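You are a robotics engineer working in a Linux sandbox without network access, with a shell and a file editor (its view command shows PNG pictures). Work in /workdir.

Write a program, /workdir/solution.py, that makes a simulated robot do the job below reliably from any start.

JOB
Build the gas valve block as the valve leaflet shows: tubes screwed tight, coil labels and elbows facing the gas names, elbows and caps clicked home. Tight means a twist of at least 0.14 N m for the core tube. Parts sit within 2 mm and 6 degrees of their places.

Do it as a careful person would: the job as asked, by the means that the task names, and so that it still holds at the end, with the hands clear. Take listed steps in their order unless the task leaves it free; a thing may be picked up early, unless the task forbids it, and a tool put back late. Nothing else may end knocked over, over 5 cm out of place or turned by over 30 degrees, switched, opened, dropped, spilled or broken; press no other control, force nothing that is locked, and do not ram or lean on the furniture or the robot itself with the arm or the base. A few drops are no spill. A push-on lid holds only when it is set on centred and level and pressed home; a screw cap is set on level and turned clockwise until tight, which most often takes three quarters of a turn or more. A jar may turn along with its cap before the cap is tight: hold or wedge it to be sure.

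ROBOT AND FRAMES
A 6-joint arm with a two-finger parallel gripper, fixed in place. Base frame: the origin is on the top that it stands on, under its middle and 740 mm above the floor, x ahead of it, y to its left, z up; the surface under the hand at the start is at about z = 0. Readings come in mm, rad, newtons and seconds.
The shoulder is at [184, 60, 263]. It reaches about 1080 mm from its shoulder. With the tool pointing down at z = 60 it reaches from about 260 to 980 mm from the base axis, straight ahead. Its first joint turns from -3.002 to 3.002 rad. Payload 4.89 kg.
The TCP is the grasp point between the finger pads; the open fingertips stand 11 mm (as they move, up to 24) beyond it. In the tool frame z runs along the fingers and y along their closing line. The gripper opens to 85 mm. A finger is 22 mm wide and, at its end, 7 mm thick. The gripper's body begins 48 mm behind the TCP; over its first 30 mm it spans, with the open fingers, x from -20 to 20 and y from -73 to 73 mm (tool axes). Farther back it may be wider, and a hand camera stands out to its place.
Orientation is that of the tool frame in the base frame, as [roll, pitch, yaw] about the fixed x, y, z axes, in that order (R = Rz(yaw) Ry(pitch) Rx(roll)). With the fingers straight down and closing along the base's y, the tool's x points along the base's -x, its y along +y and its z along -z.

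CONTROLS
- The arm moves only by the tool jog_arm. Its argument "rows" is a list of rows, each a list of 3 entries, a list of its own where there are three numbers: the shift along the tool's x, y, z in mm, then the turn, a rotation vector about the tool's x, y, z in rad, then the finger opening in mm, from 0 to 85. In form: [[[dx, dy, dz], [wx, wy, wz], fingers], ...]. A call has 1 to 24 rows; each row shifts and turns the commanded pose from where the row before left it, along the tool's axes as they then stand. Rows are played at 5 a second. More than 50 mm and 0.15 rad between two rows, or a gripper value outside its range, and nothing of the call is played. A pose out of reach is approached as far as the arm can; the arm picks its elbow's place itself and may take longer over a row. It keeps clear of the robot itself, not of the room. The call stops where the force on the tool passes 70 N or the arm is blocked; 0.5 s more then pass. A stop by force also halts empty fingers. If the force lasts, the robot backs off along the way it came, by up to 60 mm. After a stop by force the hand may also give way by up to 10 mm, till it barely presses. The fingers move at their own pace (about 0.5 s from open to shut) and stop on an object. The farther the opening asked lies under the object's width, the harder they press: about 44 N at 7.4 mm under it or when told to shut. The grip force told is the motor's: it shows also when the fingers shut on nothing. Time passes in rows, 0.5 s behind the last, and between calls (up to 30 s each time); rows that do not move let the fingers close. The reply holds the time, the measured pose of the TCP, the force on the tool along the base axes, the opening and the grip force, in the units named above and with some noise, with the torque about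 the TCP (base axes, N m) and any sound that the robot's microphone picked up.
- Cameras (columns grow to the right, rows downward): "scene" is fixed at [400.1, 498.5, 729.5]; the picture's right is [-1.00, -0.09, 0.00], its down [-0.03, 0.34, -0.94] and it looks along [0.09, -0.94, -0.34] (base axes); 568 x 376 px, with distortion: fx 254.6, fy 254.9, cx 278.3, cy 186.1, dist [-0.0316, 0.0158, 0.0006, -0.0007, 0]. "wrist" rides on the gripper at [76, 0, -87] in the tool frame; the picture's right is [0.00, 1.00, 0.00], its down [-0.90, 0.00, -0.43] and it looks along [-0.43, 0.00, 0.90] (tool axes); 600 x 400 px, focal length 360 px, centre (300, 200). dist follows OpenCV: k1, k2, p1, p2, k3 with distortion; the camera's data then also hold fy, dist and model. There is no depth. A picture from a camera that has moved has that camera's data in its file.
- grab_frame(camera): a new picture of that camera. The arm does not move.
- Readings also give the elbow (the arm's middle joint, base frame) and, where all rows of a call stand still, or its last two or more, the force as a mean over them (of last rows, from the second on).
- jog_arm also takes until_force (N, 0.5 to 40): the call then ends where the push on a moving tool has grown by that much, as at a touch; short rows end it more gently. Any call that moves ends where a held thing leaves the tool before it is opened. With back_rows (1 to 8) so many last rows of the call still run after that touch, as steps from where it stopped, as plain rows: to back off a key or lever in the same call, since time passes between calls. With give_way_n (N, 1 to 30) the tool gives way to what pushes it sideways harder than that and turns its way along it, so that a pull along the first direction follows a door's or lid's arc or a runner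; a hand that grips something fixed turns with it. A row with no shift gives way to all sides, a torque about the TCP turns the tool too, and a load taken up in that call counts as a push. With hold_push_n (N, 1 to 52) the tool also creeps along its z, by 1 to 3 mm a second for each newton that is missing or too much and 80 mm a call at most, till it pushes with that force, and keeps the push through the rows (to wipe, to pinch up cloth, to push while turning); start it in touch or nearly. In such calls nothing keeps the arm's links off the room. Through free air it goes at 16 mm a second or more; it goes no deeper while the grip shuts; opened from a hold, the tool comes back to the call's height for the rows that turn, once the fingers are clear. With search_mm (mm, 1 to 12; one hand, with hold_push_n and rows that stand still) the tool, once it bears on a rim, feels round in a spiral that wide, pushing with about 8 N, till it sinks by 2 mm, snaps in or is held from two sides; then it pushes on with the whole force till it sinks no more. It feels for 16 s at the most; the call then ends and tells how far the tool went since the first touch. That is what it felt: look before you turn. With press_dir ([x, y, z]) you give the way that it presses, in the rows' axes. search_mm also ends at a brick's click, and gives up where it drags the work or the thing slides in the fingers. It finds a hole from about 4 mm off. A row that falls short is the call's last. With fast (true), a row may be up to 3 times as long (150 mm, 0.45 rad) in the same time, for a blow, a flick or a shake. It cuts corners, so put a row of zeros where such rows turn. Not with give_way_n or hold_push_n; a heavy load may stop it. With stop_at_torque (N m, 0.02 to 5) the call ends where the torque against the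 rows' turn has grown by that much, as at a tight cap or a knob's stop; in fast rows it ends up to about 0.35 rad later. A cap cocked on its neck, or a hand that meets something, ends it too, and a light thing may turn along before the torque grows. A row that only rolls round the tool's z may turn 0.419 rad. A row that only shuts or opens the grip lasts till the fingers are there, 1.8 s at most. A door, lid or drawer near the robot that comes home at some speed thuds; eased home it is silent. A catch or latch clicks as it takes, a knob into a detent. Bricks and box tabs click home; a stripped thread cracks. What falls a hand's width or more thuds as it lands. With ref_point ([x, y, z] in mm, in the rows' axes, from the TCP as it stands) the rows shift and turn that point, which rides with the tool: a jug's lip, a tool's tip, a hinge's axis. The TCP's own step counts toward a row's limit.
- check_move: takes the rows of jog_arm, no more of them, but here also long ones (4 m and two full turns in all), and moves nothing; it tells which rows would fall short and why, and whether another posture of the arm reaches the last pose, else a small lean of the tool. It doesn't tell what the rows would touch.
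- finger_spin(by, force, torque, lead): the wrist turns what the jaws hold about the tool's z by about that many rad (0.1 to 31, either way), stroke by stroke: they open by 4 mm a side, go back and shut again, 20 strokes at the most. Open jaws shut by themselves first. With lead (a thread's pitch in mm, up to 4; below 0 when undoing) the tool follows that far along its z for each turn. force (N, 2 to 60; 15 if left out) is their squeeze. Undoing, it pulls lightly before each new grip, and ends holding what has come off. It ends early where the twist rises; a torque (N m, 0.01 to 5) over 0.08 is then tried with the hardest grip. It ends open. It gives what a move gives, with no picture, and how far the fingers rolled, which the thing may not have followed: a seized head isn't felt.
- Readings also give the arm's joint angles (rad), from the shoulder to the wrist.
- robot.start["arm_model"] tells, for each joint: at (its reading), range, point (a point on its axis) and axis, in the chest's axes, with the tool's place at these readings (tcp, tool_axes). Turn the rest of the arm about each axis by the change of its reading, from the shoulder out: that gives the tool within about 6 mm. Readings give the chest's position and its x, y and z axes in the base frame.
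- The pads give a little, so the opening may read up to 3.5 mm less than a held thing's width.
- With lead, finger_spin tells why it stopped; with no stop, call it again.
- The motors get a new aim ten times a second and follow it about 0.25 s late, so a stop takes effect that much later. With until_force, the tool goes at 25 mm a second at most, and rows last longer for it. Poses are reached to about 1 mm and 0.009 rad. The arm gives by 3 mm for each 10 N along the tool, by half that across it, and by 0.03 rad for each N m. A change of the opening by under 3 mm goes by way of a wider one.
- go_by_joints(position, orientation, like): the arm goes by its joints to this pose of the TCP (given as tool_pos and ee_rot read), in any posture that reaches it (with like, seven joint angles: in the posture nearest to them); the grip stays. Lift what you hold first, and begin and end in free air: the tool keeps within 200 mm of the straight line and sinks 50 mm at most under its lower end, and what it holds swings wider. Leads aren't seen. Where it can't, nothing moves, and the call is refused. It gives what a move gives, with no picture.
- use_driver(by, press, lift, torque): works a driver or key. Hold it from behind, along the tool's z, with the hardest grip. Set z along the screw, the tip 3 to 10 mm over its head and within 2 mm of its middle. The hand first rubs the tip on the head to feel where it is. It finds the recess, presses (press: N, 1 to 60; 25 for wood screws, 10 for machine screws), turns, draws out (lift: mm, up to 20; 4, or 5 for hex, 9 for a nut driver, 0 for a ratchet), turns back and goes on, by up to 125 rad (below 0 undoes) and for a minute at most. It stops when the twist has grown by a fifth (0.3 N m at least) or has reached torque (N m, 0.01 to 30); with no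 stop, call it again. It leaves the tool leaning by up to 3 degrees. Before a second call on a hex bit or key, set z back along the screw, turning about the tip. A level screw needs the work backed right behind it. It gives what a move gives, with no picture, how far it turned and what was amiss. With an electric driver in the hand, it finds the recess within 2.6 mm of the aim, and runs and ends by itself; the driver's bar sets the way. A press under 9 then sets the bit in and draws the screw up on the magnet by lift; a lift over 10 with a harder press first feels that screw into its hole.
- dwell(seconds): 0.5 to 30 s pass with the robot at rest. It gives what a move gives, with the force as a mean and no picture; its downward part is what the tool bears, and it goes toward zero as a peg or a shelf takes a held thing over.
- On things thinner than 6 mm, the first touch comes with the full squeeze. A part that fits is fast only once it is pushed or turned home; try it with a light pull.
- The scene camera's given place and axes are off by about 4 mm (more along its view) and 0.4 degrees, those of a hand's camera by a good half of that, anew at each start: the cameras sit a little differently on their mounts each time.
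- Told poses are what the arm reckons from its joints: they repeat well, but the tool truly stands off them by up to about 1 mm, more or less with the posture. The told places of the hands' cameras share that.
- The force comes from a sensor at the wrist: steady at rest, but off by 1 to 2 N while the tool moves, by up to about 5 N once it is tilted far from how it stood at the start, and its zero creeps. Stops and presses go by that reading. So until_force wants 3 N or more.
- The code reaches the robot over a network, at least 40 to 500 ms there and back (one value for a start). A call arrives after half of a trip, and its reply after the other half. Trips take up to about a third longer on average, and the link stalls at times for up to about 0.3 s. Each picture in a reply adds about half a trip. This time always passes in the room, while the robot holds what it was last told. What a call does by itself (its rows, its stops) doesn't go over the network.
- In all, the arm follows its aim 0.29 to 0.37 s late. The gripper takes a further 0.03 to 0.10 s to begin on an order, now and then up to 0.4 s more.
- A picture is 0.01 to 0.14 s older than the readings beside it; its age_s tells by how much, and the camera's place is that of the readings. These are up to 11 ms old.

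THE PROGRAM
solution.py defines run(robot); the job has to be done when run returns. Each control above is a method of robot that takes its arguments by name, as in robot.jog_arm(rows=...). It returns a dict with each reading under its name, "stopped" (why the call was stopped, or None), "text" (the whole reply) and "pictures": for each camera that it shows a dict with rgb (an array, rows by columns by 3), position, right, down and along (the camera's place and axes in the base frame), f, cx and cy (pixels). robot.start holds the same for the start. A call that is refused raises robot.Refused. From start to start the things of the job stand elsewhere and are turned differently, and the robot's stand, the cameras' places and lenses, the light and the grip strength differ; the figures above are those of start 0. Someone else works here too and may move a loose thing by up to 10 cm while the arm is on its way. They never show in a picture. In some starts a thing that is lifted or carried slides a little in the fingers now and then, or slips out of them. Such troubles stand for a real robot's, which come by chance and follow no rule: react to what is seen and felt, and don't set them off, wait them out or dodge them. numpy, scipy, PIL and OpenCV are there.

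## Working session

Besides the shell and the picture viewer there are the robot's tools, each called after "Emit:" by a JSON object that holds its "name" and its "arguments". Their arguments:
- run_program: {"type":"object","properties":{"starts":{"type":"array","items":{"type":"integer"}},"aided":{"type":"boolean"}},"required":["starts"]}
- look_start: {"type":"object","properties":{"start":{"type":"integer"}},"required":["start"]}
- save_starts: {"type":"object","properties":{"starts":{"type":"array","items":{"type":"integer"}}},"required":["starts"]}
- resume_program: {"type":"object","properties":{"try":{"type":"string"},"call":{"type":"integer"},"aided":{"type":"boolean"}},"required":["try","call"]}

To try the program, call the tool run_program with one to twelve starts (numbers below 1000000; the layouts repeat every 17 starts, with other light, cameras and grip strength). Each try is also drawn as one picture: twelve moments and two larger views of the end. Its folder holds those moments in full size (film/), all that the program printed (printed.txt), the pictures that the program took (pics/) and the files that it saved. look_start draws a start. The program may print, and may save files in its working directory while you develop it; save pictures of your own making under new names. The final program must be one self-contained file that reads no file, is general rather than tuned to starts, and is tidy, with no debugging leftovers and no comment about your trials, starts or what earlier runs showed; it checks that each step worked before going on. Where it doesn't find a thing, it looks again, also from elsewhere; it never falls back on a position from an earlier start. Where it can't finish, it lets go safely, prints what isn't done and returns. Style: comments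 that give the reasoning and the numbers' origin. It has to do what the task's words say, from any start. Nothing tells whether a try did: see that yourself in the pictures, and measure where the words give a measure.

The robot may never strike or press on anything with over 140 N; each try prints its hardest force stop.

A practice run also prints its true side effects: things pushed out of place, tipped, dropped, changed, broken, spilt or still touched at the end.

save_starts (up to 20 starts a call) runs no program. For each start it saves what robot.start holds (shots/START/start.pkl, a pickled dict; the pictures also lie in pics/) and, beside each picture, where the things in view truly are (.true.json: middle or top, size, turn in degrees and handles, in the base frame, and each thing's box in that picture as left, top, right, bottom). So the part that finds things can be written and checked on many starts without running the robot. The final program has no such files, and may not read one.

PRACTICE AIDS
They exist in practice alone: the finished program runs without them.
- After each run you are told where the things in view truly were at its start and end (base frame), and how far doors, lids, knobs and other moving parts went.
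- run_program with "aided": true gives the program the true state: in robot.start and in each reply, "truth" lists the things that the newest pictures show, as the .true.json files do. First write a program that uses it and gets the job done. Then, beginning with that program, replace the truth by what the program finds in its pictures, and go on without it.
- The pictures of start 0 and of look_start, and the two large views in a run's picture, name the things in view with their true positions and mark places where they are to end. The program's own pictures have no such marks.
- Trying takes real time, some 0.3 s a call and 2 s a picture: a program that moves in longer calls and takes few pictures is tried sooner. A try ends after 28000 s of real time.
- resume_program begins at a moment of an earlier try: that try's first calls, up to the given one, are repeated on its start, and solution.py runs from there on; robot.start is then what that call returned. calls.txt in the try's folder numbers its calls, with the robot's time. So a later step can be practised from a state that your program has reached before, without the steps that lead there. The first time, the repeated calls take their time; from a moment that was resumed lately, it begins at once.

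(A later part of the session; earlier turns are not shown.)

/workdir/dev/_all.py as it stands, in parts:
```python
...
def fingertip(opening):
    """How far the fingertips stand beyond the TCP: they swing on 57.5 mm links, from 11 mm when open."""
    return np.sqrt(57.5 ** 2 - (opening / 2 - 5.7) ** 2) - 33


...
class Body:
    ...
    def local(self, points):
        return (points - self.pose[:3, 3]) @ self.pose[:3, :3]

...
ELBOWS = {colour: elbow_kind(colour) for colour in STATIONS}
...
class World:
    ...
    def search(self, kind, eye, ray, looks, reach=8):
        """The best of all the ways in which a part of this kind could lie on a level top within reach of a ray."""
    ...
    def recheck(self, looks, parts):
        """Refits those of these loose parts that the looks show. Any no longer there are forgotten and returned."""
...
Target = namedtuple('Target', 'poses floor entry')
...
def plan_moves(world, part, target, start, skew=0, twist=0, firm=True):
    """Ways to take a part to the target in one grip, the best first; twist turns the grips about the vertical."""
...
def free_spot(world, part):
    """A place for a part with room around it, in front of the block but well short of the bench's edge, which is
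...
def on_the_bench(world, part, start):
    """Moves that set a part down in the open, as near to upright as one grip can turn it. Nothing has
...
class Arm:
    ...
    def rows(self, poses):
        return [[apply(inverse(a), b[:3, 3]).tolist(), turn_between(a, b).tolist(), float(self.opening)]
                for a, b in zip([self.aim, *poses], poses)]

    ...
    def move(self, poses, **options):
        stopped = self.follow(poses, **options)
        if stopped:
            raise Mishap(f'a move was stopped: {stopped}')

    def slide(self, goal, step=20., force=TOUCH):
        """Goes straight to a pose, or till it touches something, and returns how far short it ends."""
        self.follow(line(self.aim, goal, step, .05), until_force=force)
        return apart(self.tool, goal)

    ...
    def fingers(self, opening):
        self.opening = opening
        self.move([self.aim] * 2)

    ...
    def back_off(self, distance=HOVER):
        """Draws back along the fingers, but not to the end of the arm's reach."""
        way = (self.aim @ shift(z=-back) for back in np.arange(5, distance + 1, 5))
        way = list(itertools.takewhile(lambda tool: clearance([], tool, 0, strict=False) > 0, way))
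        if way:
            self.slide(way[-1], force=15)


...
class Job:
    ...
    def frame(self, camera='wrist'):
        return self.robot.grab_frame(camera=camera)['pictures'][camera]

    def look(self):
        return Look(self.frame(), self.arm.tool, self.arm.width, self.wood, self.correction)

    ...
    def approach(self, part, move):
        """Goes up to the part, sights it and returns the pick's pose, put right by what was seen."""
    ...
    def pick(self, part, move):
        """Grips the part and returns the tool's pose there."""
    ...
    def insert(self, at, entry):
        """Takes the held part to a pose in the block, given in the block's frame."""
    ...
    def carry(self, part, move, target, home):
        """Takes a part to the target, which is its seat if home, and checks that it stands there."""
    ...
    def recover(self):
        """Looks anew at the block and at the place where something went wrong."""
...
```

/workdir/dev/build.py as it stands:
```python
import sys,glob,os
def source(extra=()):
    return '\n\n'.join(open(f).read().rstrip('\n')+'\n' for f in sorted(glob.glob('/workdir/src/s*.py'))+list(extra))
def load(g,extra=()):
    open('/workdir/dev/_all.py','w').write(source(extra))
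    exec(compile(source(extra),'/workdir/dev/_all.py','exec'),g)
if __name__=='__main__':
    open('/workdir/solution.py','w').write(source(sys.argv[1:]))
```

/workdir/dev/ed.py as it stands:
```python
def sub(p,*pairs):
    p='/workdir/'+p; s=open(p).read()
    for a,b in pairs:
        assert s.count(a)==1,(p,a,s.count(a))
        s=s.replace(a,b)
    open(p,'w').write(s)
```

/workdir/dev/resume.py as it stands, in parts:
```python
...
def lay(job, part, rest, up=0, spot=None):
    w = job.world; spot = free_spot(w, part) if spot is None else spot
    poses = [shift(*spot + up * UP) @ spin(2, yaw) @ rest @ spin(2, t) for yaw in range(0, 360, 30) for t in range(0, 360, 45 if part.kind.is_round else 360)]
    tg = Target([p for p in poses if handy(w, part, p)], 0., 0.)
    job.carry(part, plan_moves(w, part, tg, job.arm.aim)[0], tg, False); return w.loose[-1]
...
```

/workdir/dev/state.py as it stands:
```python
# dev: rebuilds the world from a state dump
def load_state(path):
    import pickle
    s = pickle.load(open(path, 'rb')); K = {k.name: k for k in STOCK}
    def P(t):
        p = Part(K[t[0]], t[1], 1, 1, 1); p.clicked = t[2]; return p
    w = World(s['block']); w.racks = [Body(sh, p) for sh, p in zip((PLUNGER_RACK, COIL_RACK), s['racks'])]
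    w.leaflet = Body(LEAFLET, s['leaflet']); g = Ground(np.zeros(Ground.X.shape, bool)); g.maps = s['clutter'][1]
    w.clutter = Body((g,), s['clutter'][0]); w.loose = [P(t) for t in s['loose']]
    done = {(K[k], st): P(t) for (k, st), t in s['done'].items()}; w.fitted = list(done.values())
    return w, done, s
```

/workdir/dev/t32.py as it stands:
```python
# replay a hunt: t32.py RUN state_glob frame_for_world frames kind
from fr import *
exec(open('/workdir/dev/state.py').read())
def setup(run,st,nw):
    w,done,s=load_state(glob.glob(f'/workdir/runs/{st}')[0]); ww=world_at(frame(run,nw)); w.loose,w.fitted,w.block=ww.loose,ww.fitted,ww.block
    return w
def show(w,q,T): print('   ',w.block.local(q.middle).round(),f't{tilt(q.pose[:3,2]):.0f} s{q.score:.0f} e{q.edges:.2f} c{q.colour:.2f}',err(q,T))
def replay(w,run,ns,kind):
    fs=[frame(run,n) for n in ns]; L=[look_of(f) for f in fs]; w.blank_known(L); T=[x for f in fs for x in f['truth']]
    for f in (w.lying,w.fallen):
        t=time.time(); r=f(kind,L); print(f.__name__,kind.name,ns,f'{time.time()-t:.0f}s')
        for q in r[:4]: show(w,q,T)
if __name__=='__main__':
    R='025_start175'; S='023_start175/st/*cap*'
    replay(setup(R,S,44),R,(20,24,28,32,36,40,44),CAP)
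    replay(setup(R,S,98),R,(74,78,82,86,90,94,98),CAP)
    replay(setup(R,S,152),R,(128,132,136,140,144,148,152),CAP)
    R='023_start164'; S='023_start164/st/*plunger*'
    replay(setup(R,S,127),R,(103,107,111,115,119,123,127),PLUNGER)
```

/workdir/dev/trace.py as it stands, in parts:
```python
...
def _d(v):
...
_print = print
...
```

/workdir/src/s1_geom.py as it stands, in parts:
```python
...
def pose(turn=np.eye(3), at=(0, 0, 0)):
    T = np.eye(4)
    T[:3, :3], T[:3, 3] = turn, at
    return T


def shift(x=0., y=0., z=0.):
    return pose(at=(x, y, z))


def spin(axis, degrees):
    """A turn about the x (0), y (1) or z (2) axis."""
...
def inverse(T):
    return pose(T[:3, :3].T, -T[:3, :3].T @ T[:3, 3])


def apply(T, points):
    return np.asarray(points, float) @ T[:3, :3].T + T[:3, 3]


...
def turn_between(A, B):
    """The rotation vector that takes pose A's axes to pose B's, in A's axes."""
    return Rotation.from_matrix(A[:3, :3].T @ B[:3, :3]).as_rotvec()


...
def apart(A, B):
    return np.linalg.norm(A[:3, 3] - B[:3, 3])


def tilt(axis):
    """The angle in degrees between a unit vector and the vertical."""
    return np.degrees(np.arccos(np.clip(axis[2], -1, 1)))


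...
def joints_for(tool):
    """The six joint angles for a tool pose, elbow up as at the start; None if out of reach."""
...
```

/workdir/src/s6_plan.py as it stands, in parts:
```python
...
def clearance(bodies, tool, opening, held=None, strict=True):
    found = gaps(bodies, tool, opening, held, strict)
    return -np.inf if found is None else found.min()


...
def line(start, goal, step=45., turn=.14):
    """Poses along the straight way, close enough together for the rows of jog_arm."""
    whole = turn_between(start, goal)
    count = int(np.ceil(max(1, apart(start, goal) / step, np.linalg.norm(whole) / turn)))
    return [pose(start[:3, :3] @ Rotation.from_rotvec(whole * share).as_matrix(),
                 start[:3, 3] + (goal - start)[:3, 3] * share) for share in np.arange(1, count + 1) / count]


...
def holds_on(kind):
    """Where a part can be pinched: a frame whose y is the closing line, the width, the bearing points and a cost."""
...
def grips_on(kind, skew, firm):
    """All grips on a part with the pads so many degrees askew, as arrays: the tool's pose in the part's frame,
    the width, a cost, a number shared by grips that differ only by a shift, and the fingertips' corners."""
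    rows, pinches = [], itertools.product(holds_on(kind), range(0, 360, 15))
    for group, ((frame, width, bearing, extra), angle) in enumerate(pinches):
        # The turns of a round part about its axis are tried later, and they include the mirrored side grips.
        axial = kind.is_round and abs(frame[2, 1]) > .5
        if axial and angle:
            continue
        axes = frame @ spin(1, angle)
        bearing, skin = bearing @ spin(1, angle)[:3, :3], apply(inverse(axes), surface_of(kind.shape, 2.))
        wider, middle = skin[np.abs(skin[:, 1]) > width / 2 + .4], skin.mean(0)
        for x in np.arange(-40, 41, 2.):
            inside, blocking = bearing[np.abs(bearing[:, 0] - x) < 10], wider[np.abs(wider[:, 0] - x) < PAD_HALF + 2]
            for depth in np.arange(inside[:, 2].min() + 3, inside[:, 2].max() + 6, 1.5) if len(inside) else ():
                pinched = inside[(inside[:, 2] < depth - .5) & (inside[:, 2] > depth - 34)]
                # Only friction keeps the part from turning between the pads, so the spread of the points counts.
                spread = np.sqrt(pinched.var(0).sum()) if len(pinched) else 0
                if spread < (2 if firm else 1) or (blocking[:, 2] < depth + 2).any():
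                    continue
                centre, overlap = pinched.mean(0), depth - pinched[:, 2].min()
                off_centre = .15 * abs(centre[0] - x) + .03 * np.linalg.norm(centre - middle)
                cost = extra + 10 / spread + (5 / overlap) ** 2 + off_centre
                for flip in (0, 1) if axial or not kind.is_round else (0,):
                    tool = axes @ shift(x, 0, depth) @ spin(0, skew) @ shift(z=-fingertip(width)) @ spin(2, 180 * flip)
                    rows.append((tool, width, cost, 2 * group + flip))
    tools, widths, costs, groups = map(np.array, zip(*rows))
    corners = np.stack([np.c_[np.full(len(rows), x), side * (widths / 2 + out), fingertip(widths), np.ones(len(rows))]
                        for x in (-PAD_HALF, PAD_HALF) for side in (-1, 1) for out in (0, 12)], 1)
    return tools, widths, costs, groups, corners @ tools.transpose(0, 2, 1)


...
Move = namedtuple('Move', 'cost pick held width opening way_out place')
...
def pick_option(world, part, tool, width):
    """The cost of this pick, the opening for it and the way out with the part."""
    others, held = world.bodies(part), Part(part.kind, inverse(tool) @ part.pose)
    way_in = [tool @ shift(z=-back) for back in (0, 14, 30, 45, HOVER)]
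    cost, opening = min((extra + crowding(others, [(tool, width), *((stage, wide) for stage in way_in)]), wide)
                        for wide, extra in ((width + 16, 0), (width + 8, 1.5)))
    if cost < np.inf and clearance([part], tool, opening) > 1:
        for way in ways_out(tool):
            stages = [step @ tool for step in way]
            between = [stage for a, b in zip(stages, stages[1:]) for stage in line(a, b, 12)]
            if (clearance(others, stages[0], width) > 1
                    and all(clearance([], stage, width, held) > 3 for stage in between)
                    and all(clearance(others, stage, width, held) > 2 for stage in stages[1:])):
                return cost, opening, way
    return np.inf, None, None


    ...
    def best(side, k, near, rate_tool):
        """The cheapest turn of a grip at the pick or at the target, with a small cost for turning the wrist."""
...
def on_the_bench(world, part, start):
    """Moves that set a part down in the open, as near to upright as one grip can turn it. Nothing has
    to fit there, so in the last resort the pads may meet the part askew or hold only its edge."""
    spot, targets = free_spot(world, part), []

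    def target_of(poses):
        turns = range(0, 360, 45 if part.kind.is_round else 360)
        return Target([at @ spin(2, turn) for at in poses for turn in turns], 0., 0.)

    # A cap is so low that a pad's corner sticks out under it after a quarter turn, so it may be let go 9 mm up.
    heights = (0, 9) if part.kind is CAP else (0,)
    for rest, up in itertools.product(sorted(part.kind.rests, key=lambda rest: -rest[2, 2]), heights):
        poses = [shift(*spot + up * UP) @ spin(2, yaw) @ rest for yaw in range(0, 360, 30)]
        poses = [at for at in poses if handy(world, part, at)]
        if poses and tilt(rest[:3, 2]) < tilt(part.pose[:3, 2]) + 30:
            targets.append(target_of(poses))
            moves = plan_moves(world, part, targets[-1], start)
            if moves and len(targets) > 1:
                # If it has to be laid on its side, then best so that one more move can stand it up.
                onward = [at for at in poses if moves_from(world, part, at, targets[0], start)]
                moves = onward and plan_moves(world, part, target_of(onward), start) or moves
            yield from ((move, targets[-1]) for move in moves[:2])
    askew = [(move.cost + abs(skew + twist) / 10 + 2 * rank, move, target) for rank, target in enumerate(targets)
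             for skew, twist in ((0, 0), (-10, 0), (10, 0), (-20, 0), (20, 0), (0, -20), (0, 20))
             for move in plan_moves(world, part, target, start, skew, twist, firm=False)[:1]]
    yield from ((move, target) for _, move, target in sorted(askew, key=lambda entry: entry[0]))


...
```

```bash
cd /workdir; ls runs/034_start205 runs/034_start205/pics | head -20; ls runs/034_start205/pics | tail -80 | tr '\n' ' '; wc -l runs/034_start205/calls.txt; sed -n '205,300p' runs/034_start205/calls.txt | cut -c1-200; grep -hE -A22 "> fill green elbow" runs/033_start188/log.txt | cut -c1-180
```

```text
runs/034_start205:
calls.txt
film
film.png
pics
printed.txt
solution.py

runs/034_start205/pics:
000_scene.json
000_scene.png
000_wrist.json
000_wrist.png
002_scene.json
002_scene.png
007_wrist.json
007_wrist.png
012_wrist.json
012_wrist.png
016_wrist.json
257_wrist.json 257_wrist.png 261_wrist.json 261_wrist.png 265_wrist.json 265_wrist.png 275_wrist.json 275_wrist.png 279_wrist.json 279_wrist.png 283_wrist.json 283_wrist.png 287_wrist.json 287_wrist.png 292_wrist.json 292_wrist.png 296_wrist.json 296_wrist.png 300_wrist.json 300_wrist.png 304_wrist.json 304_wrist.png 309_wrist.json 309_wrist.png 313_wrist.json 313_wrist.png 318_wrist.json 318_wrist.png 328_wrist.json 328_wrist.png 332_wrist.json 332_wrist.png 337_wrist.json 337_wrist.png 341_wrist.json 341_wrist.png 345_wrist.json 345_wrist.png 350_wrist.json 350_wrist.png 361_wrist.json 361_wrist.png 365_wrist.json 365_wrist.png 369_wrist.json 369_wrist.png 373_wrist.json 373_wrist.png 377_wrist.json 377_wrist.png 381_wrist.json 381_wrist.png 385_wrist.json 385_wrist.png 390_wrist.json 390_wrist.png 395_wrist.json 395_wrist.png 399_wrist.json 399_wrist.png 404_wrist.json 404_wrist.png 408_wrist.json 408_wrist.png 414_wrist.json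 414_wrist.png 418_wrist.json 418_wrist.png 422_wrist.json 422_wrist.png 426_wrist.json 426_wrist.png 430_wrist.json 430_wrist.png 434_wrist.json 434_wrist.png 438_wrist.json 438_wrist.png 442_wrist.json 442_wrist.png 398 runs/034_start205/calls.txt
205 469.5 s jog_arm
206 469.7 s grab_frame
207 470.2 s check_move
208 471.3 s jog_arm
209 472.7 s jog_arm
210 472.9 s grab_frame
211 474.4 s jog_arm
212 477.6 s jog_arm
213 518.1 s finger_spin
214 562.7 s finger_spin
215 563.9 s jog_arm
216 567.0 s jog_arm
217 567.3 s check_move
218 570.0 s jog_arm
219 571.4 s jog_arm
220 571.6 s grab_frame
221 571.9 s check_move
222 574.1 s jog_arm
223 575.4 s jog_arm
224 575.6 s grab_frame
225 583.5 s check_move
226 586.8 s jog_arm
227 588.2 s jog_arm
228 588.4 s grab_frame
229 589.9 s jog_arm
230 593.0 s jog_arm
231 594.8 s jog_arm
232 596.3 s jog_arm
233 599.5 s jog_arm
234 599.8 s check_move
235 604.1 s jog_arm
236 605.5 s jog_arm
237 605.6 s grab_frame
238 606.0 s check_move
239 610.0 s jog_arm
240 611.3 s jog_arm
241 611.5 s grab_frame
242 611.9 s check_move
243 617.0 s jog_arm
244 618.4 s jog_arm
245 618.6 s grab_frame
246 619.0 s check_move
247 622.1 s jog_arm
248 623.4 s jog_arm
249 623.6 s grab_frame
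250 623.9 s check_move
251 625.9 s jog_arm
252 627.2 s jog_arm
253 627.4 s grab_frame
254 628.1 s check_move
255 630.8 s jog_arm
256 632.2 s jog_arm
257 632.3 s grab_frame
258 632.7 s check_move
259 634.9 s jog_arm
260 636.2 s jog_arm
261 636.4 s grab_frame
262 637.7 s check_move
263 641.5 s jog_arm
264 642.8 s jog_arm
265 643.0 s grab_frame
266 643.5 s check_move
267 649.1 s jog_arm
268 651.6 s jog_arm
269 653.0 s jog_arm
270 653.1 s grab_frame
271 653.5 s check_move
272 654.7 s jog_arm
273 656.0 s jog_arm
274 656.2 s grab_frame
275 658.5 s check_move
276 660.0 s jog_arm
277 661.4 s jog_arm
278 661.5 s grab_frame
279 663.1 s jog_arm
280 666.2 s jog_arm
281 668.2 s jog_arm
282 669.7 s jog_arm
283 672.9 s jog_arm
284 673.3 s check_move
285 678.9 s jog_arm
286 682.2 s jog_arm
287 683.5 s jog_arm
288 683.7 s grab_frame
289 684.1 s check_move
290 689.3 s jog_arm
291 690.6 s jog_arm
292 690.8 s grab_frame
293 691.2 s check_move
294 696.8 s jog_arm
295 698.1 s jog_arm
296 698.3 s grab_frame
297 698.7 s check_move
298 702.4 s jog_arm
299 703.8 s jog_arm
300 704.0 s grab_frame
  > fill green elbow green
    > carry <green elbow [-389.2  147.4    8. ] t90> <move c14.9 w31 o47 lean 45/45> <target [ -63.4 -199.4    8. ]> False
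      > pick <green elbow [-389.2  147.4    8. ] t90> <move c14.9 w31 o47 lean 45/45>
        > approach <green elbow [-389.2  147.4    8. ] t90> <move c14.9 w31 o47 lean 45/45>
          #279 t636 jog 24  -> [-366.1   99.6   76.5] F[ 0.8 -0.1 -0.6] w47.2  
          #280 t638 jog 1  -> [-374.2  100.4   67.1] F[ 1.   0.4 -0.7] w47.2  
          #281 t640 jog 3  -> [-374.8  101.5   71.1] F[ 0.8  0.6 -0.6] w47.2  
          #282 grab wrist
          recheck <green elbow [-388.5  148.2    8. ] t90> moved 1.0 e0.84 c0.80 [err [ 0.3 -0.5 -0. ] tilt 90/90 yaw -65] 
          #283 t642 jog 3  -> [-373.9  101.    70.2] F[ 0.8  0.1 -0.8] w47.2  
          = [-394.5  138.8   27.5] 
        #284 t645 jog 3 {'until_force': 6.0} -> [-394.1  137.8   27.9] F[ 1.3 -0.1 -0.6] w47.2  
        #285 t646 jog 2  -> [-394.2  137.8   28.2] F[ 1.   0.5 -0.6] w32.8  
        = [-394.5  138.8   27.5] 
      #286 t648 jog 6  -> [-394.2  137.9   82.8] F[ 1.2  0.1 -1.3] w32.8  
      > set_down [2]
        #288 t653 jog 18  -> [ -57.9 -209.7   53. ] F[1.5 1.7 0.1] w32.8  
        #289 t654 jog 3  -> [ -58.4 -208.    52.9] F[ 1.7  1.7 -0.5] w32.8  
        #290 t656 jog 7 {'until_force': 6.0} -> [ -58.7 -208.1   28.1] F[ 0.6  1.9 -0.1] w32.8  
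      > let_go
        #291 t657 jog 2  -> [ -58.7 -208.1   28.1] F[0.7 1.9 0. ] w41.2  
        #292 t660 jog 3 {'until_force': 15} -> [ -21.6 -229.6   70.8] F[ 1.   1.5 -1.2] w41.2  
        = <green elbow [ -62.9 -197.     7.8] t90> [err [-346.8 -334.9   -0.1] tilt 90/90 yaw -88]
```

View /workdir/runs/034_start205/film.png

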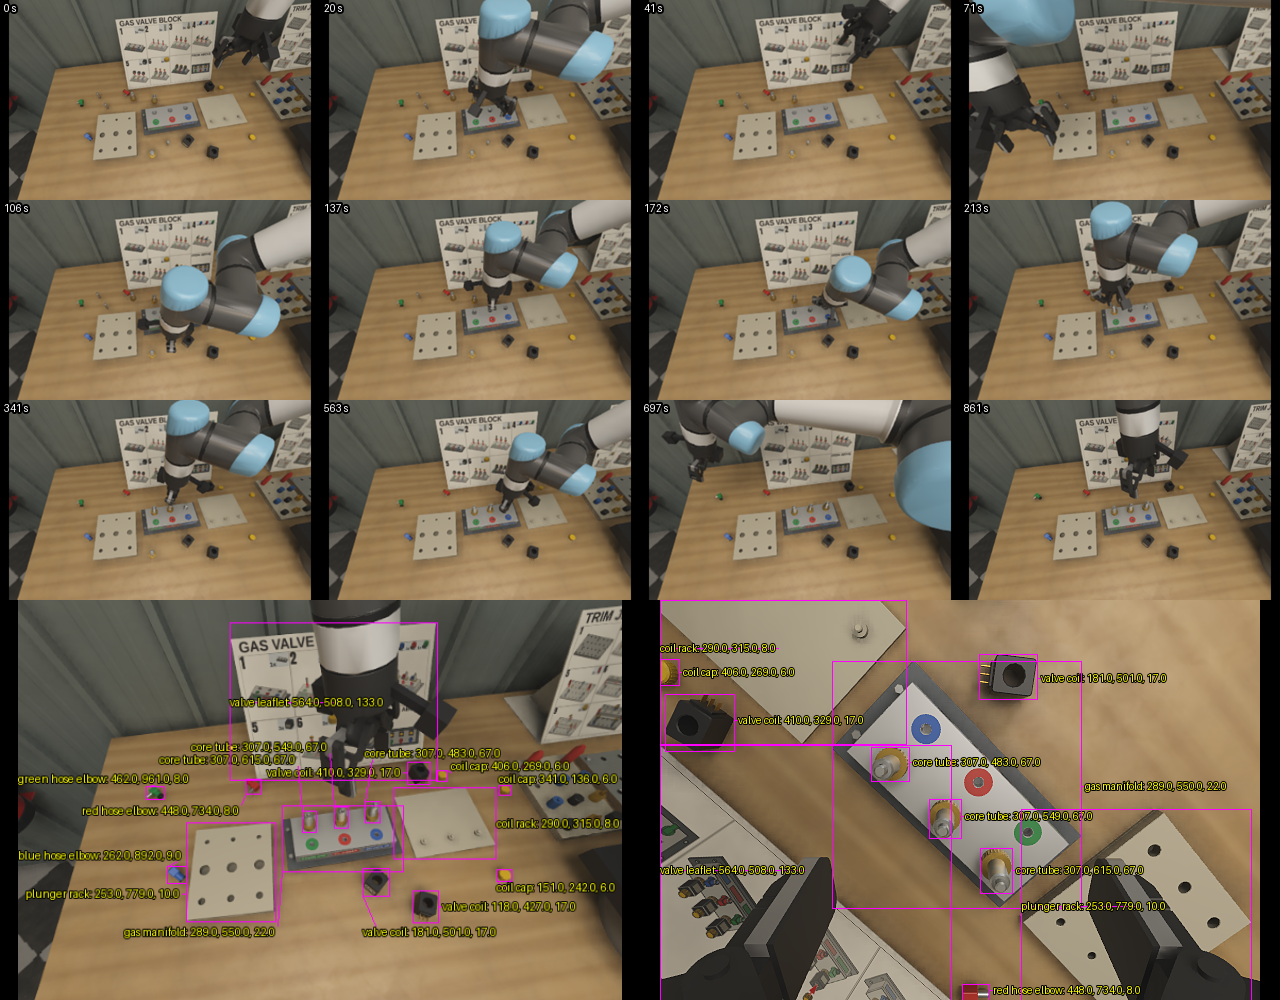

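```bash
cd /workdir; python - <<'EOF'
import json,glob,numpy as np,cv2
ims=[]
for f in sorted(glob.glob('runs/034_start205/pics/*_wrist.json')):
    j=json.load(open(f)); p=np.array(j['position'])
    if int(f.split('/')[-1][:3])>225 and np.linalg.norm(p-[440,950,8])<260:
        print(f[-14:],p.round(),np.round(j['along'],2)); im=cv2.imread(f[:-4]+'png'); cv2.putText(im,f[-14:-11],(5,20),0,.7,(0,0,255),2); ims.append(im)
ims=ims[:6]+[ims[0]*0]*(6-len(ims[:6]))
cv2.imwrite('v/a.png',np.vstack([np.hstack(ims[:2]),np.hstack(ims[2:4]),np.hstack(ims[4:])]))
print(j.keys())
EOF
grep -hE "> carry <green elbow \[-3[89]" -A16 runs/*/log.txt | grep -E "carry|MISHAP|jog 2 .*w[0-9]" | cut -c1-160 | head -40
```

```text
265_wrist.json [387. 818. 148.] [ 0.2   0.68 -0.71]
304_wrist.json [348. 946. 198.] [ 0.5  -0.   -0.86]
309_wrist.json [467. 837. 199.] [-0.04  0.5  -0.87]
313_wrist.json [486. 841. 199.] [-0.13  0.48 -0.87]
318_wrist.json [426. 881. 183.] [ 0.24  0.36 -0.9 ]
350_wrist.json [421. 915. 187.] [ 0.25  0.23 -0.94]
390_wrist.json [352. 959. 198.] [ 0.5  -0.   -0.86]
395_wrist.json [471. 849. 199.] [-0.04  0.5  -0.86]
399_wrist.json [490. 852. 199.] [-0.12  0.49 -0.86]
dict_keys(['position', 'right', 'down', 'along', 'f', 'cx', 'cy', 'age_s'])
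    > carry <green elbow [-391.6  140.5    8. ] t90> <move c6.3 w32 o48 lean 15/15> <target [ -60.6 -283.4    8. ]> False
        #231 t723 jog 2  -> [-386.3  150.    29.6] F[-0.8  0.7 -1.1] w32.4  
        #237 t737 jog 2  -> [ -57.8 -273.7   29.6] F[-0.9  0.5 -1.4] w40.4  
    > carry <green elbow [-388.6  147.6    8. ] t90> <move c10.1 w32 o48 lean 31/31> <target [  -3.4 -299.4    8. ]> False
        #233 t756 jog 2  -> [-379.1  135.3   33.3] F[0.8 1.9 1.9] w33.6  
        #239 t770 jog 2  -> [  12.  -303.2   33.7] F[0.2 2.  0.8] w41.2  
    > carry <green elbow [-388.9  147.4    7.9] t90> <move c14.9 w31 o47 lean 45/45> <target [ -23.4 -259.4    8. ]> False
        #233 t625 jog 2  -> [-394.4  138.6   27. ] F[0.1 1.4 0.8] w32.8  
    > carry <green elbow [-392.9  138.     8.1] t90> <move c9.4 w31 o47 lean 15/15> <target [ -60.6 -263.4    8. ]> False
        #307 t812 jog 2  -> [-384.7  136.    29.3] F[-0.9 -0.3  0.3] w30.8  
    > carry <green elbow [-389.2  147.4    8. ] t90> <move c14.9 w31 o47 lean 45/45> <target [ -63.4 -199.4    8. ]> False
        #285 t646 jog 2  -> [-394.2  137.8   28.2] F[ 1.   0.5 -0.6] w32.8  
```

View /workdir/v/a.png

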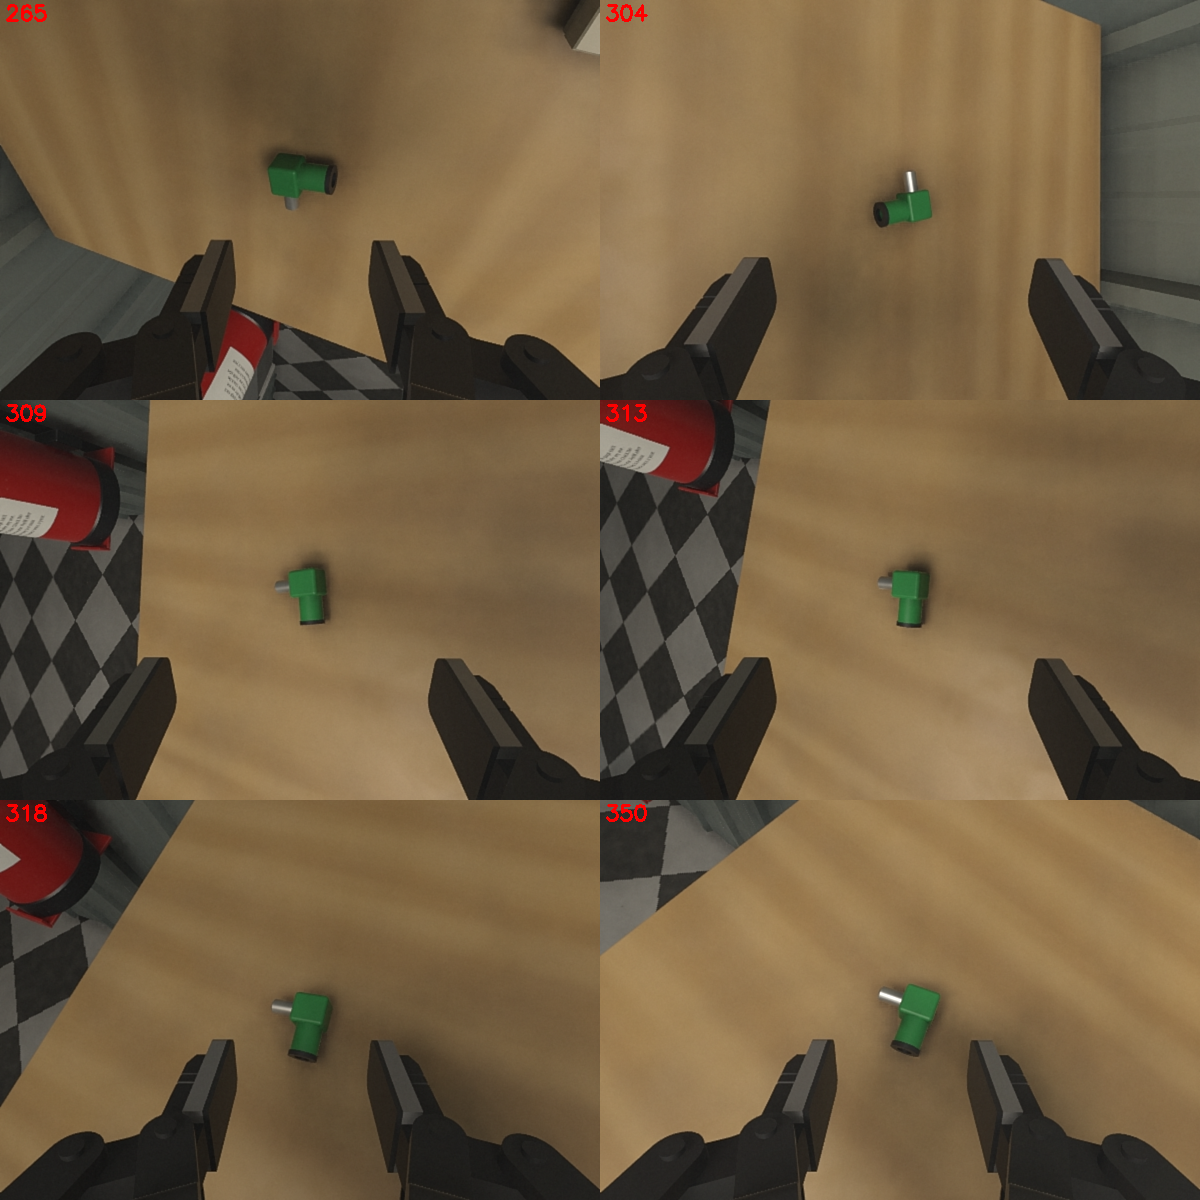

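```bash
cd /workdir; cp solution.py /tmp/solution_034.py; cat > /tmp/stop.py <<'EOF'
STAGES = STAGES[:2] + [STAGES[2][:1]]
EOF
cd dev; python build.py trace.py /tmp/stop.py
```

```text
(no output)
```

Emit:
{"name": "run_program", "arguments": {"starts": [205], "aided": true}}

```text
start 205: the program ran to its end; ended at 736 s after 317 calls; force stops 0; side effects: none; picture: runs/035_start205/film.png
truly, at the start (base frame, mm): valve plunger middle [448.0, 857.0, 20.0], turned -64.0 degrees; valve coil middle [118.0, 427.0, 17.0], turned 63.0 degrees; valve plunger middle [385.0, 819.0, 20.0], turned -49.0 degrees; valve coil middle [410.0, 329.0, 17.0], turned 102.0 degrees; valve plunger middle [183.0, 583.0, 20.0], turned -96.0 degrees; valve coil middle [181.0, 501.0, 17.0], turned -141.0 degrees; core tube middle [383.0, 604.0, 30.0], turned 3.0 degrees; coil cap middle [341.0, 136.0, 6.0], turned 179.0 degrees; green hose elbow middle [426.0, 944.0, 8.0], turned -16.0 degrees; core tube middle [153.0, 648.0, 30.0], turned -132.0 degrees; coil cap middle [406.0, 269.0, 6.0], turned 130.0 degrees; red hose elbow middle [448.0, 734.0, 8.0], turned 67.0 degrees; core tube middle [412.0, 699.0, 30.0], turned 23.0 degrees; coil cap middle [151.0, 242.0, 6.0], turned -62.0 degrees; blue hose elbow middle [262.0, 892.0, 9.0], turned -47.0 degrees; coil rack middle [290.0, 315.0, 8.0], turned -90.0 degrees
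truly, at the end (base frame, mm): valve coil middle [118.0, 427.0, 17.0], turned 63.0 degrees; valve coil middle [410.0, 329.0, 17.0], turned 102.0 degrees; valve coil middle [181.0, 501.0, 17.0], turned -141.0 degrees; core tube middle [307.0, 616.0, 67.0], turned 1.0 degrees; green hose elbow middle [257.0, 616.0, 46.0], turned -90.0 degrees; core tube middle [307.0, 484.0, 67.0], turned -150.0 degrees; red hose elbow middle [448.0, 734.0, 8.0], turned 67.0 degrees; core tube middle [307.0, 550.0, 67.0], turned 37.0 degrees; coil cap middle [151.0, 242.0, 6.0], turned -62.0 degrees; blue hose elbow middle [262.0, 892.0, 9.0], turned -47.0 degrees; gas manifold middle [289.0, 550.0, 22.0], turned -90.0 degrees; coil rack middle [290.0, 315.0, 8.0], turned -90.0 degrees; plunger rack middle [253.0, 779.0, 10.0], turned -93.0 degrees; valve leaflet middle [564.0, 508.0, 133.0], turned -91.0 degrees
green elbow, green station: the part is not between the fingers
The valve block is built.
calls 317 cpu 55 MB 333
```

```bash
cd /workdir; sed -n '/> fill green elbow/,$p' runs/035_start205/log.txt | grep -vE "rate|matched|jog [0-9]+  -> .* w85" | cut -c1-175 | head -60; ls runs/035_start205/st
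python - <<'EOF'
import re,glob,collections
# outcome of picks by kind, width and lean
S=collections.defaultdict(list)
for f in sorted(glob.glob('/workdir/runs/0[123]*/log.txt')):
    L=open(f).read().split('\n')
    for i,l in enumerate(L):
        m=re.search(r'> pick <(.+?) \[.*?\] t(\d+)> <move c([\d.]+) w(\d+) o\d+ lean (\d+)/',l)
        if not m: continue
        res='ok'; w=None; d=len(l)-len(l.lstrip())
        for k in L[i+1:i+60]:
            if len(k)-len(k.lstrip())<=d: break
            q=re.search(r'jog 2  -> .* w([\d.]+)',k)
            if q and w is None and 'until' in prev: w=float(q[1])
            prev=k
            if 'MISHAP' in k: res=k.split('MISHAP ')[1]; break
        if res in('ok','the part is not between the fingers'):
            S[m[1].split()[-1],int(m[4]),'t>45' if int(m[2])>45 else 'up', min(int(m[5])+7,60)//15*15].append((res=='ok',w))
for k,v in sorted(S.items()):
    if k[0]=='elbow' or not all(a for a,_ in v): print(k,sum(a for a,_ in v),'/',len(v),[w for a,w in v if not a])
EOF
```

```text
  > fill green elbow green
    > carry <green elbow [-389.1  148.4    7.8] t90> <move c14.0 w32 o48 lean 25/25> <target [ -63.4 -199.4    8. ]> False
      > pick <green elbow [-389.1  148.4    7.8] t90> <move c14.0 w32 o48 lean 25/25>
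        > approach <green elbow [-389.1  148.4    7.8] t90> <move c14.0 w32 o48 lean 25/25>
          #227 t593 jog 13  -> [-368.1  114.    86.9] F[ 0.3  0.8 -2.1] w48.3  
          #228 t594 jog 3  -> [-370.7  114.4   89.8] F[ 0.9  0.7 -2.5] w48.3  
          #229 grab wrist
          recheck <green elbow [-388.7  149.2    7.8] t90> moved 0.9 e0.75 c0.89 [err [ 0.4 -1.1 -0. ] tilt 90/90 yaw -65] 
          #230 t596 jog 3  -> [-369.4  115.1   88.4] F[ 0.5  0.5 -2.2] w48.3  
          = [-387.2  132.9   34.7] 
        #231 t599 jog 3 {'until_force': 6.0} -> [-387.2  133.2   34.1] F[ 0.4  0.9 -2. ] w48.3  
        #232 t601 jog 2  -> [-387.3  132.8   34.8] F[ 0.7  0.8 -2.5] w0.0  
        #233 t602 jog 2  -> [-387.2  132.8   34.9] F[ 0.7  1.1 -2.5] w48.6  
        ! MISHAP the part is not between the fingers
      ! MISHAP the part is not between the fingers
    > recover
      > come_free
        #234 t606 jog 3 {'until_force': 15} -> [-369.3  114.7   89. ] F[ 0.5  1.1 -3.3] w48.6  
      #236 t610 jog 18  -> [-364.7   72.8  190.3] F[ 0.1  0.3 -2.1] w48.6  
      #238 grab wrist
      #242 grab wrist
      #246 grab wrist
      > follow_block
        #250 grab wrist
        #254 grab wrist
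        > sight_block [2]
        = [2] 
      recheck <green elbow [-385.6  150.5    7.8] t90> moved 3.2 e0.04 c0.00 [err [-38.6 -11.2  -0. ] tilt 90/90 yaw -51] GONE
      > look_at_seats margin=0.1
        > front_view
          #258 grab wrist
          #262 grab wrist
          = [2] 
        > sight_seated <green elbow [-66. -22.  53.] t0> [2] 0.1
          = False 
        = [2] 
      > hunt [7] surveyed=False
        lying green elbow 7 cpu 1: <green elbow [-393.2  185.3    7.8] t90> e0.71 c0.86 [err [-0.2 -1.1 -0. ] tilt 90/90 yaw -73]
        > confirm <green elbow [-393.2  185.3    7.8] t90>
          #266 grab wrist
          #271 grab wrist
          #275 grab wrist
          = [3] 
        CONFIRMED <green elbow [-393.6  185.9    7.8] t90> e0.77 c0.84 [err [ 0.3 -0.8 -0. ] tilt 90/90 yaw -73]
    > carry <green elbow [-393.6  185.9    7.8] t90> <move c12.2 w32 o48 lean 31/31> <target [ -63.4 -199.4    8. ]> False
      > pick <green elbow [-393.6  185.9    7.8] t90> <move c12.2 w32 o48 lean 31/31>
        > approach <green elbow [-393.6  185.9    7.8] t90> <move c12.2 w32 o48 lean 31/31>
          #277 t669 jog 16  -> [-368.1  150.9   84.6] F[ 0.8  1.3 -3.1] w48.3  
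          #278 t670 jog 3  -> [-368.3  149.9   84.6] F[ 1.7  1.2 -2.9] w48.3  
          #279 grab wrist
          recheck <green elbow [-393.2  185.5    7.8] t90> moved 0.5 e0.77 c0.88 [err [ 0.1 -1.1 -0. ] tilt 90/90 yaw -74] 
          #280 t672 jog 3  -> [-368.3  149.7   84.5] F[ 0.9  1.3 -3.2] w48.3  
          = [-391.   171.1   33.2] 
        #281 t675 jog 3 {'until_force': 6.0} -> [-391.   171.2   32.9] F[ 0.2  1.1 -2.6] w48.3  
        #282 t677 jog 2  -> [-391.1  171.2   33.2] F[-0.2  1.6 -3.4] w33.4  
        = [-391.   171.1   33.2] 
      #283 t679 jog 6  -> [-391.1  171.1   87.9] F[ 0.9  1.5 -3.7] w33.4  
      > set_down [2]
        #285 t683 jog 16  -> [ -52.2 -209.    56.6] F[ 0.   0.3 -2.7] w33.1  
        #286 t684 jog 3  -> [ -51.2 -209.    58.4] F[ 0.2  0.6 -2.8] w33.1  
0070_plunger_green.pkl
0133_tube_green.pkl
0225_elbow_green.pkl
('cap', 22, 'up', 0) 94 / 96 [0.0, 0.0]
('coil', 32, 'up', 0) 93 / 94 [0.0]
('elbow', 16, 't>45', 15) 3 / 3 []
('elbow', 16, 't>45', 30) 7 / 7 []
('elbow', 16, 'up', 0) 34 / 35 [0.0]
('elbow', 16, 'up', 15) 44 / 44 []
('elbow', 16, 'up', 30) 5 / 5 []
('elbow', 16, 'up', 45) 1 / 1 []
('elbow', 31, 't>45', 0) 8 / 8 []
('elbow', 31, 't>45', 15) 5 / 5 []
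('elbow', 31, 't>45', 30) 1 / 1 []
('elbow', 31, 't>45', 45) 2 / 2 []
('elbow', 32, 't>45', 0) 20 / 21 [0.0]
('elbow', 32, 't>45', 15) 9 / 9 []
('elbow', 32, 't>45', 30) 34 / 35 [0.0]
('elbow', 32, 't>45', 45) 34 / 34 []
('elbow', 32, 't>45', 60) 26 / 26 []
('elbow', 32, 'up', 30) 1 / 2 [16.8]
('elbow', 32, 'up', 45) 0 / 6 [17.2, 16.8, 16.8, 16.8, 16.8, 16.8]
('plunger', 40, 't>45', 0) 1 / 2 [12.0]
```

```bash
cd /workdir/dev; export OMP_NUM_THREADS=1; grep -HE -A12 "> pick <.*elbow.* t3[0-9]> <move c[0-9.]+ w3" ../runs/*/log.txt | grep -E "> pick|MISHAP" | cut -c1-170 | awk '!s[$0]++' | head -24; cat > t44.py <<'EOF'
from t32 import *
R='035_start205'
w=setup(R,R+'/st/*elbow*',229); p=[q for q in w.loose if q.kind is ELBOWS['green']][0]; now=frame(R,229)['tool']
def tell(m):
    tips=apply(m.pick,[(x,s*m.width/2,fingertip(m.width)) for s in(-1,1) for x in (-11,11)])[:,2]
    return f'c{m.cost:.1f} w{m.width:.0f} lean {tilt(-m.pick[:3,2]):.0f} tips {tips.round(1)} q3 {joints_for(m.pick)[2]:.2f}'
spot=free_spot(w,p); tg=Target([shift(*spot)@spin(2,y)@r for y in range(0,360,30) for r in p.kind.rests[:2]],0.,0.)
for skew,twist in ((0,0),(-10,0),(10,0),(-20,0),(20,0),*((0,t) for t in (-40,-30,-20,-10,10,20,30,40))):
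    print(skew,twist,[tell(m) for m in plan_moves(w,p,tg,now,skew,twist,False)[:2]])
EOF
python t44.py
```

```text
../runs/020_start147/log.txt:      > pick <blue elbow [-293.7  170.9   20.7] t37> <move c12.3 w32 o48 lean 38/38>
../runs/020_start147/log.txt-        ! MISHAP the part is not between the fingers
../runs/020_start147/log.txt-      ! MISHAP the part is not between the fingers
../runs/020_start147/log.txt:      > pick <blue elbow [-292.2  169.3   20.7] t37> <move c12.4 w32 o48 lean 38/38>
../runs/020_start147/log.txt:      > pick <blue elbow [-291.1  168.9   20.7] t37> <move c12.5 w32 o48 lean 38/38>
../runs/020_start147/log.txt:      > pick <blue elbow [-289.5  168.8   20.7] t37> <move c12.6 w32 o48 lean 38/38>
../runs/020_start147/log.txt:      > pick <blue elbow [-287.9  168.3   20.7] t37> <move c12.4 w32 o48 lean 38/38>
../runs/020_start147/log.txt:      > pick <blue elbow [-285.   168.    20.7] t37> <move c12.4 w32 o48 lean 38/38>
../runs/033_start198/log.txt:      > pick <blue elbow [-294.2  170.5   19.6] t33> <move c9.8 w32 o48 lean 29/30>
../runs/033_start198/log.txt-        ! MISHAP the part is not between the fingers
../runs/033_start198/log.txt-      ! MISHAP the part is not between the fingers
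0 0 []
-10 0 []
10 0 []
-20 0 ['c13.8 w32 lean 25 tips [21.7 16.  11.   5.3] q3 0.26', 'c14.4 w32 lean 25 tips [ 5.3 11.  16.  21.7] q3 0.26']
20 0 ['c23.1 w31 lean 48 tips [12.3 27.9  4.8 20.4] q3 0.54']
0 -40 ['c8.1 w32 lean 30 tips [15.2  4.2 15.2  4.2] q3 0.58', 'c8.3 w32 lean 30 tips [16.5  5.5 16.5  5.5] q3 0.58']
0 -30 ['c9.3 w32 lean 30 tips [16.5  5.5 16.5  5.5] q3 0.60', 'c9.4 w32 lean 30 tips [16.8  5.8 16.8  5.8] q3 0.62']
0 -20 []
0 -10 []
0 10 []
0 20 ['c14.5 w31 lean 45 tips [ 3.1 18.6  3.1 18.6] q3 0.32', 'c14.6 w31 lean 45 tips [ 4.1 19.7  4.1 19.7] q3 0.33']
0 30 ['c14.4 w31 lean 45 tips [ 3.1 18.6  3.1 18.6] q3 0.49', 'c14.5 w31 lean 45 tips [ 4.1 19.7  4.1 19.7] q3 0.51']
0 40 ['c11.7 w31 lean 30 tips [14.3  3.3 14.3  3.3] q3 0.32', 'c11.9 w31 lean 30 tips [ 3.3 14.3  3.3 14.3] q3 0.32']
```

```bash
cd /workdir; export OMP_NUM_THREADS=1; cat > /tmp/e5.py <<'EOF'
import sys; sys.path.insert(0,'/workdir/dev')
from ed import sub
sub('src/s6_plan.py',
("""    rows, pinches = [], itertools.product(holds_on(kind), range(0, 360, 15))
""","""    rows, pinches = [], itertools.product(holds_on(kind), range(0, 360, 15))
    slope = abs(np.sin(np.radians(skew)))
"""),
("""        for x in np.arange(-40, 41, 2.):
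            inside,""","""        # With a skew one finger reaches deeper than the other; the depth here is that of the shorter reach.
        lead = slope * width / 2
        for x in np.arange(-40, 41, 2.):
            inside,"""),
("(blocking[:, 2] < depth + 2).any():","(blocking[:, 2] < depth + 2 * lead + 2).any():"),
("""                    tool = axes @ shift(x, 0, depth) @ spin(0, skew) @ shift(z=-fingertip(width)) @ spin(2, 180 * flip)
                    rows.append((tool, width, cost, 2 * group + flip))
    tools, widths, costs, groups = map(np.array, zip(*rows))
""","""                    tips = axes @ shift(x, 0, depth + lead) @ spin(0, skew) @ spin(2, 180 * flip)
                    rows.append((tips @ shift(z=-fingertip(width)), width, cost, 2 * group + flip))
    tools, widths, costs, groups = map(np.array, zip(*rows))
"""),
("""                    and all(clearance(others, stage, width, held) > 2 for stage in stages[1:])):
                return cost, opening, way
""","""                    and all(clearance(others, stage, width, held) > 2 for stage in stages[1:])):
                # Fingers that close on a slope are apt to tip the part over before they hold it.
                return cost + 10 * abs(tool[2, 1]), opening, way
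"""),
("""             for skew, twist in ((0, 0), (-10, 0), (10, 0), (-20, 0), (20, 0), (0, -20), (0, 20))
""","""             for skew, twist in ((-20, 0), (-10, 0), (10, 0), (20, 0), *((0, twist) for twist in range(-40, 41, 10)))
"""))
EOF
python /tmp/e5.py; cd dev; python t44.py | cut -c1-90; cat > /tmp/sab3.py <<'EOF'
STATE = '/workdir/runs/035_start205/st/0225_elbow_green.pkl'
LAST = 1
def sabotage(job):
    w, arm = job.world, job.arm; kind = ELBOWS['red']
    get = lambda: next(p for p in w.loose if p.kind is kind)
    lay(job, get(), kind.rests[0])
    for width, twist, lean in itertools.product((32.5, 31), (20, -20, 30, -30, 40, -40), (30, 45)):
        if lean == 45 and abs(twist) == 20: continue
        p = get()
        if tilt(p.pose[:3, 2]) < 80 or np.linalg.norm(w.block.local(p.middle)[:2] - [-60, -200]) > 150:
            _print('relay', _d(p)); break
        tools, widths, costs, groups, corners = grips_on(kind, 0, False)
        at = shift(*p.middle) @ spin(2, twist) @ shift(*-p.middle) @ p.pose; best = None
        for k in np.argsort(costs):
            t = at @ tools[k]
            if widths[k] == width and abs(tilt(-t[:3, 2]) - lean) < 4 and 2.5 < (corners[k] @ at.T)[:, 2].min() < 5:
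                c, o, way = pick_option(w, p, t, width)
                if c < np.inf: best = Move(c, t, inverse(t) @ at, width, o, way, t); break
        if not best: _print(width, twist, lean, 'no grip'); continue
        try:
            tool = job.approach(p, best); arm.slide(tool); arm.fingers(0.); w0 = arm.width
            arm.move(line(arm.aim, shift(z=12) @ tool, 6) + [shift(z=12) @ tool] * 4); w1 = arm.width
            arm.slide(tool, 4.); arm.fingers(best.opening); arm.back_off()
            p.pose = at; gone = w.recheck([job.look()], [p])
            _print(width, twist, lean, 'opening', best.opening, 'w', w0, w1, 'GONE' if gone else f'moved {apart(p.pose, at):.1f} turned {np.degrees(np.linalg.norm(turn_between(p.pose, at))):.0f}')
            if gone: job.recover()
        except Mishap as e: _print(width, twist, lean, e); job.recover()
EOF
python build.py trace.py state.py resume.py /tmp/sab3.py
```

```text
0 0 []
-10 0 []
10 0 []
-20 0 []
20 0 []
0 -40 ['c8.1 w32 lean 30 tips [15.2  4.2 15.2  4.2] q3 0.58', 'c8.3 w32 lean 30 tips [16.5
0 -30 ['c9.3 w32 lean 30 tips [16.5  5.5 16.5  5.5] q3 0.60', 'c9.4 w32 lean 30 tips [16.8
0 -20 []
0 -10 []
0 10 []
0 20 ['c14.5 w31 lean 45 tips [ 3.1 18.6  3.1 18.6] q3 0.32', 'c14.6 w31 lean 45 tips [ 4.
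0 30 ['c14.4 w31 lean 45 tips [ 3.1 18.6  3.1 18.6] q3 0.49', 'c14.5 w31 lean 45 tips [ 4.
0 40 ['c11.7 w31 lean 30 tips [14.3  3.3 14.3  3.3] q3 0.32', 'c11.9 w31 lean 30 tips [ 3.
```

Emit:
{"name": "resume_program", "arguments": {"try": "035_start205", "call": 225, "aided": true}}

```text
start 205: the program ran to its end; ended at 580 s after 0 calls; force stops 0; side effects: none; picture: runs/036_start205/film.png
truly, at the start (base frame, mm): valve plunger middle [448.0, 857.0, 20.0], turned -64.0 degrees; valve coil middle [118.0, 427.0, 17.0], turned 63.0 degrees; valve plunger middle [385.0, 819.0, 20.0], turned -49.0 degrees; valve coil middle [410.0, 329.0, 17.0], turned 102.0 degrees; valve plunger middle [183.0, 583.0, 20.0], turned -96.0 degrees; valve coil middle [181.0, 501.0, 17.0], turned -141.0 degrees; core tube middle [383.0, 604.0, 30.0], turned 3.0 degrees; coil cap middle [341.0, 136.0, 6.0], turned 179.0 degrees; green hose elbow middle [426.0, 944.0, 8.0], turned -16.0 degrees; core tube middle [153.0, 648.0, 30.0], turned -132.0 degrees; coil cap middle [406.0, 269.0, 6.0], turned 130.0 degrees; red hose elbow middle [448.0, 734.0, 8.0], turned 67.0 degrees; core tube middle [412.0, 699.0, 30.0], turned 23.0 degrees; coil cap middle [151.0, 242.0, 6.0], turned -62.0 degrees; blue hose elbow middle [262.0, 892.0, 9.0], turned -47.0 degrees; coil rack middle [290.0, 315.0, 8.0], turned -90.0 degrees
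truly, at the end (base frame, mm): valve coil middle [118.0, 427.0, 17.0], turned 63.0 degrees; valve coil middle [410.0, 329.0, 17.0], turned 102.0 degrees; valve coil middle [181.0, 501.0, 17.0], turned -141.0 degrees; core tube middle [307.0, 616.0, 67.0], turned 1.0 degrees; green hose elbow middle [426.0, 944.0, 8.0], turned -16.0 degrees; core tube middle [307.0, 484.0, 67.0], turned -150.0 degrees; red hose elbow middle [448.0, 734.0, 8.0], turned 67.0 degrees; core tube middle [307.0, 550.0, 67.0], turned 37.0 degrees; coil cap middle [151.0, 242.0, 6.0], turned -62.0 degrees; blue hose elbow middle [262.0, 892.0, 9.0], turned -47.0 degrees; gas manifold middle [289.0, 550.0, 22.0], turned -90.0 degrees; coil rack middle [290.0, 315.0, 8.0], turned -90.0 degrees; plunger rack middle [253.0, 779.0, 10.0], turned -93.0 degrees; valve leaflet middle [564.0, 508.0, 133.0], turned -91.0 degrees
Stopped: list index out of range.
Not done: green elbow (green), red elbow (red), blue elbow (blue), coil (green), coil (red), coil (blue), cap (green), cap (red), cap (blue)
calls 0 cpu 2 MB 123
```

```bash
cd /workdir/dev; python - <<'EOF'
s=open('/tmp/sab3.py').read()
s=s.replace("    lay(job, get(), kind.rests[0])\n","""    m, tg = next((m, tg) for m, tg in on_the_bench(w, get(), arm.aim) if abs((m.place @ m.held)[2, 0]) > .9)
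    job.carry(get(), m, tg, False)
""")
open('/tmp/sab3.py','w').write(s)
EOF
python build.py trace.py state.py resume.py /tmp/sab3.py
```

```text
(no output)
```

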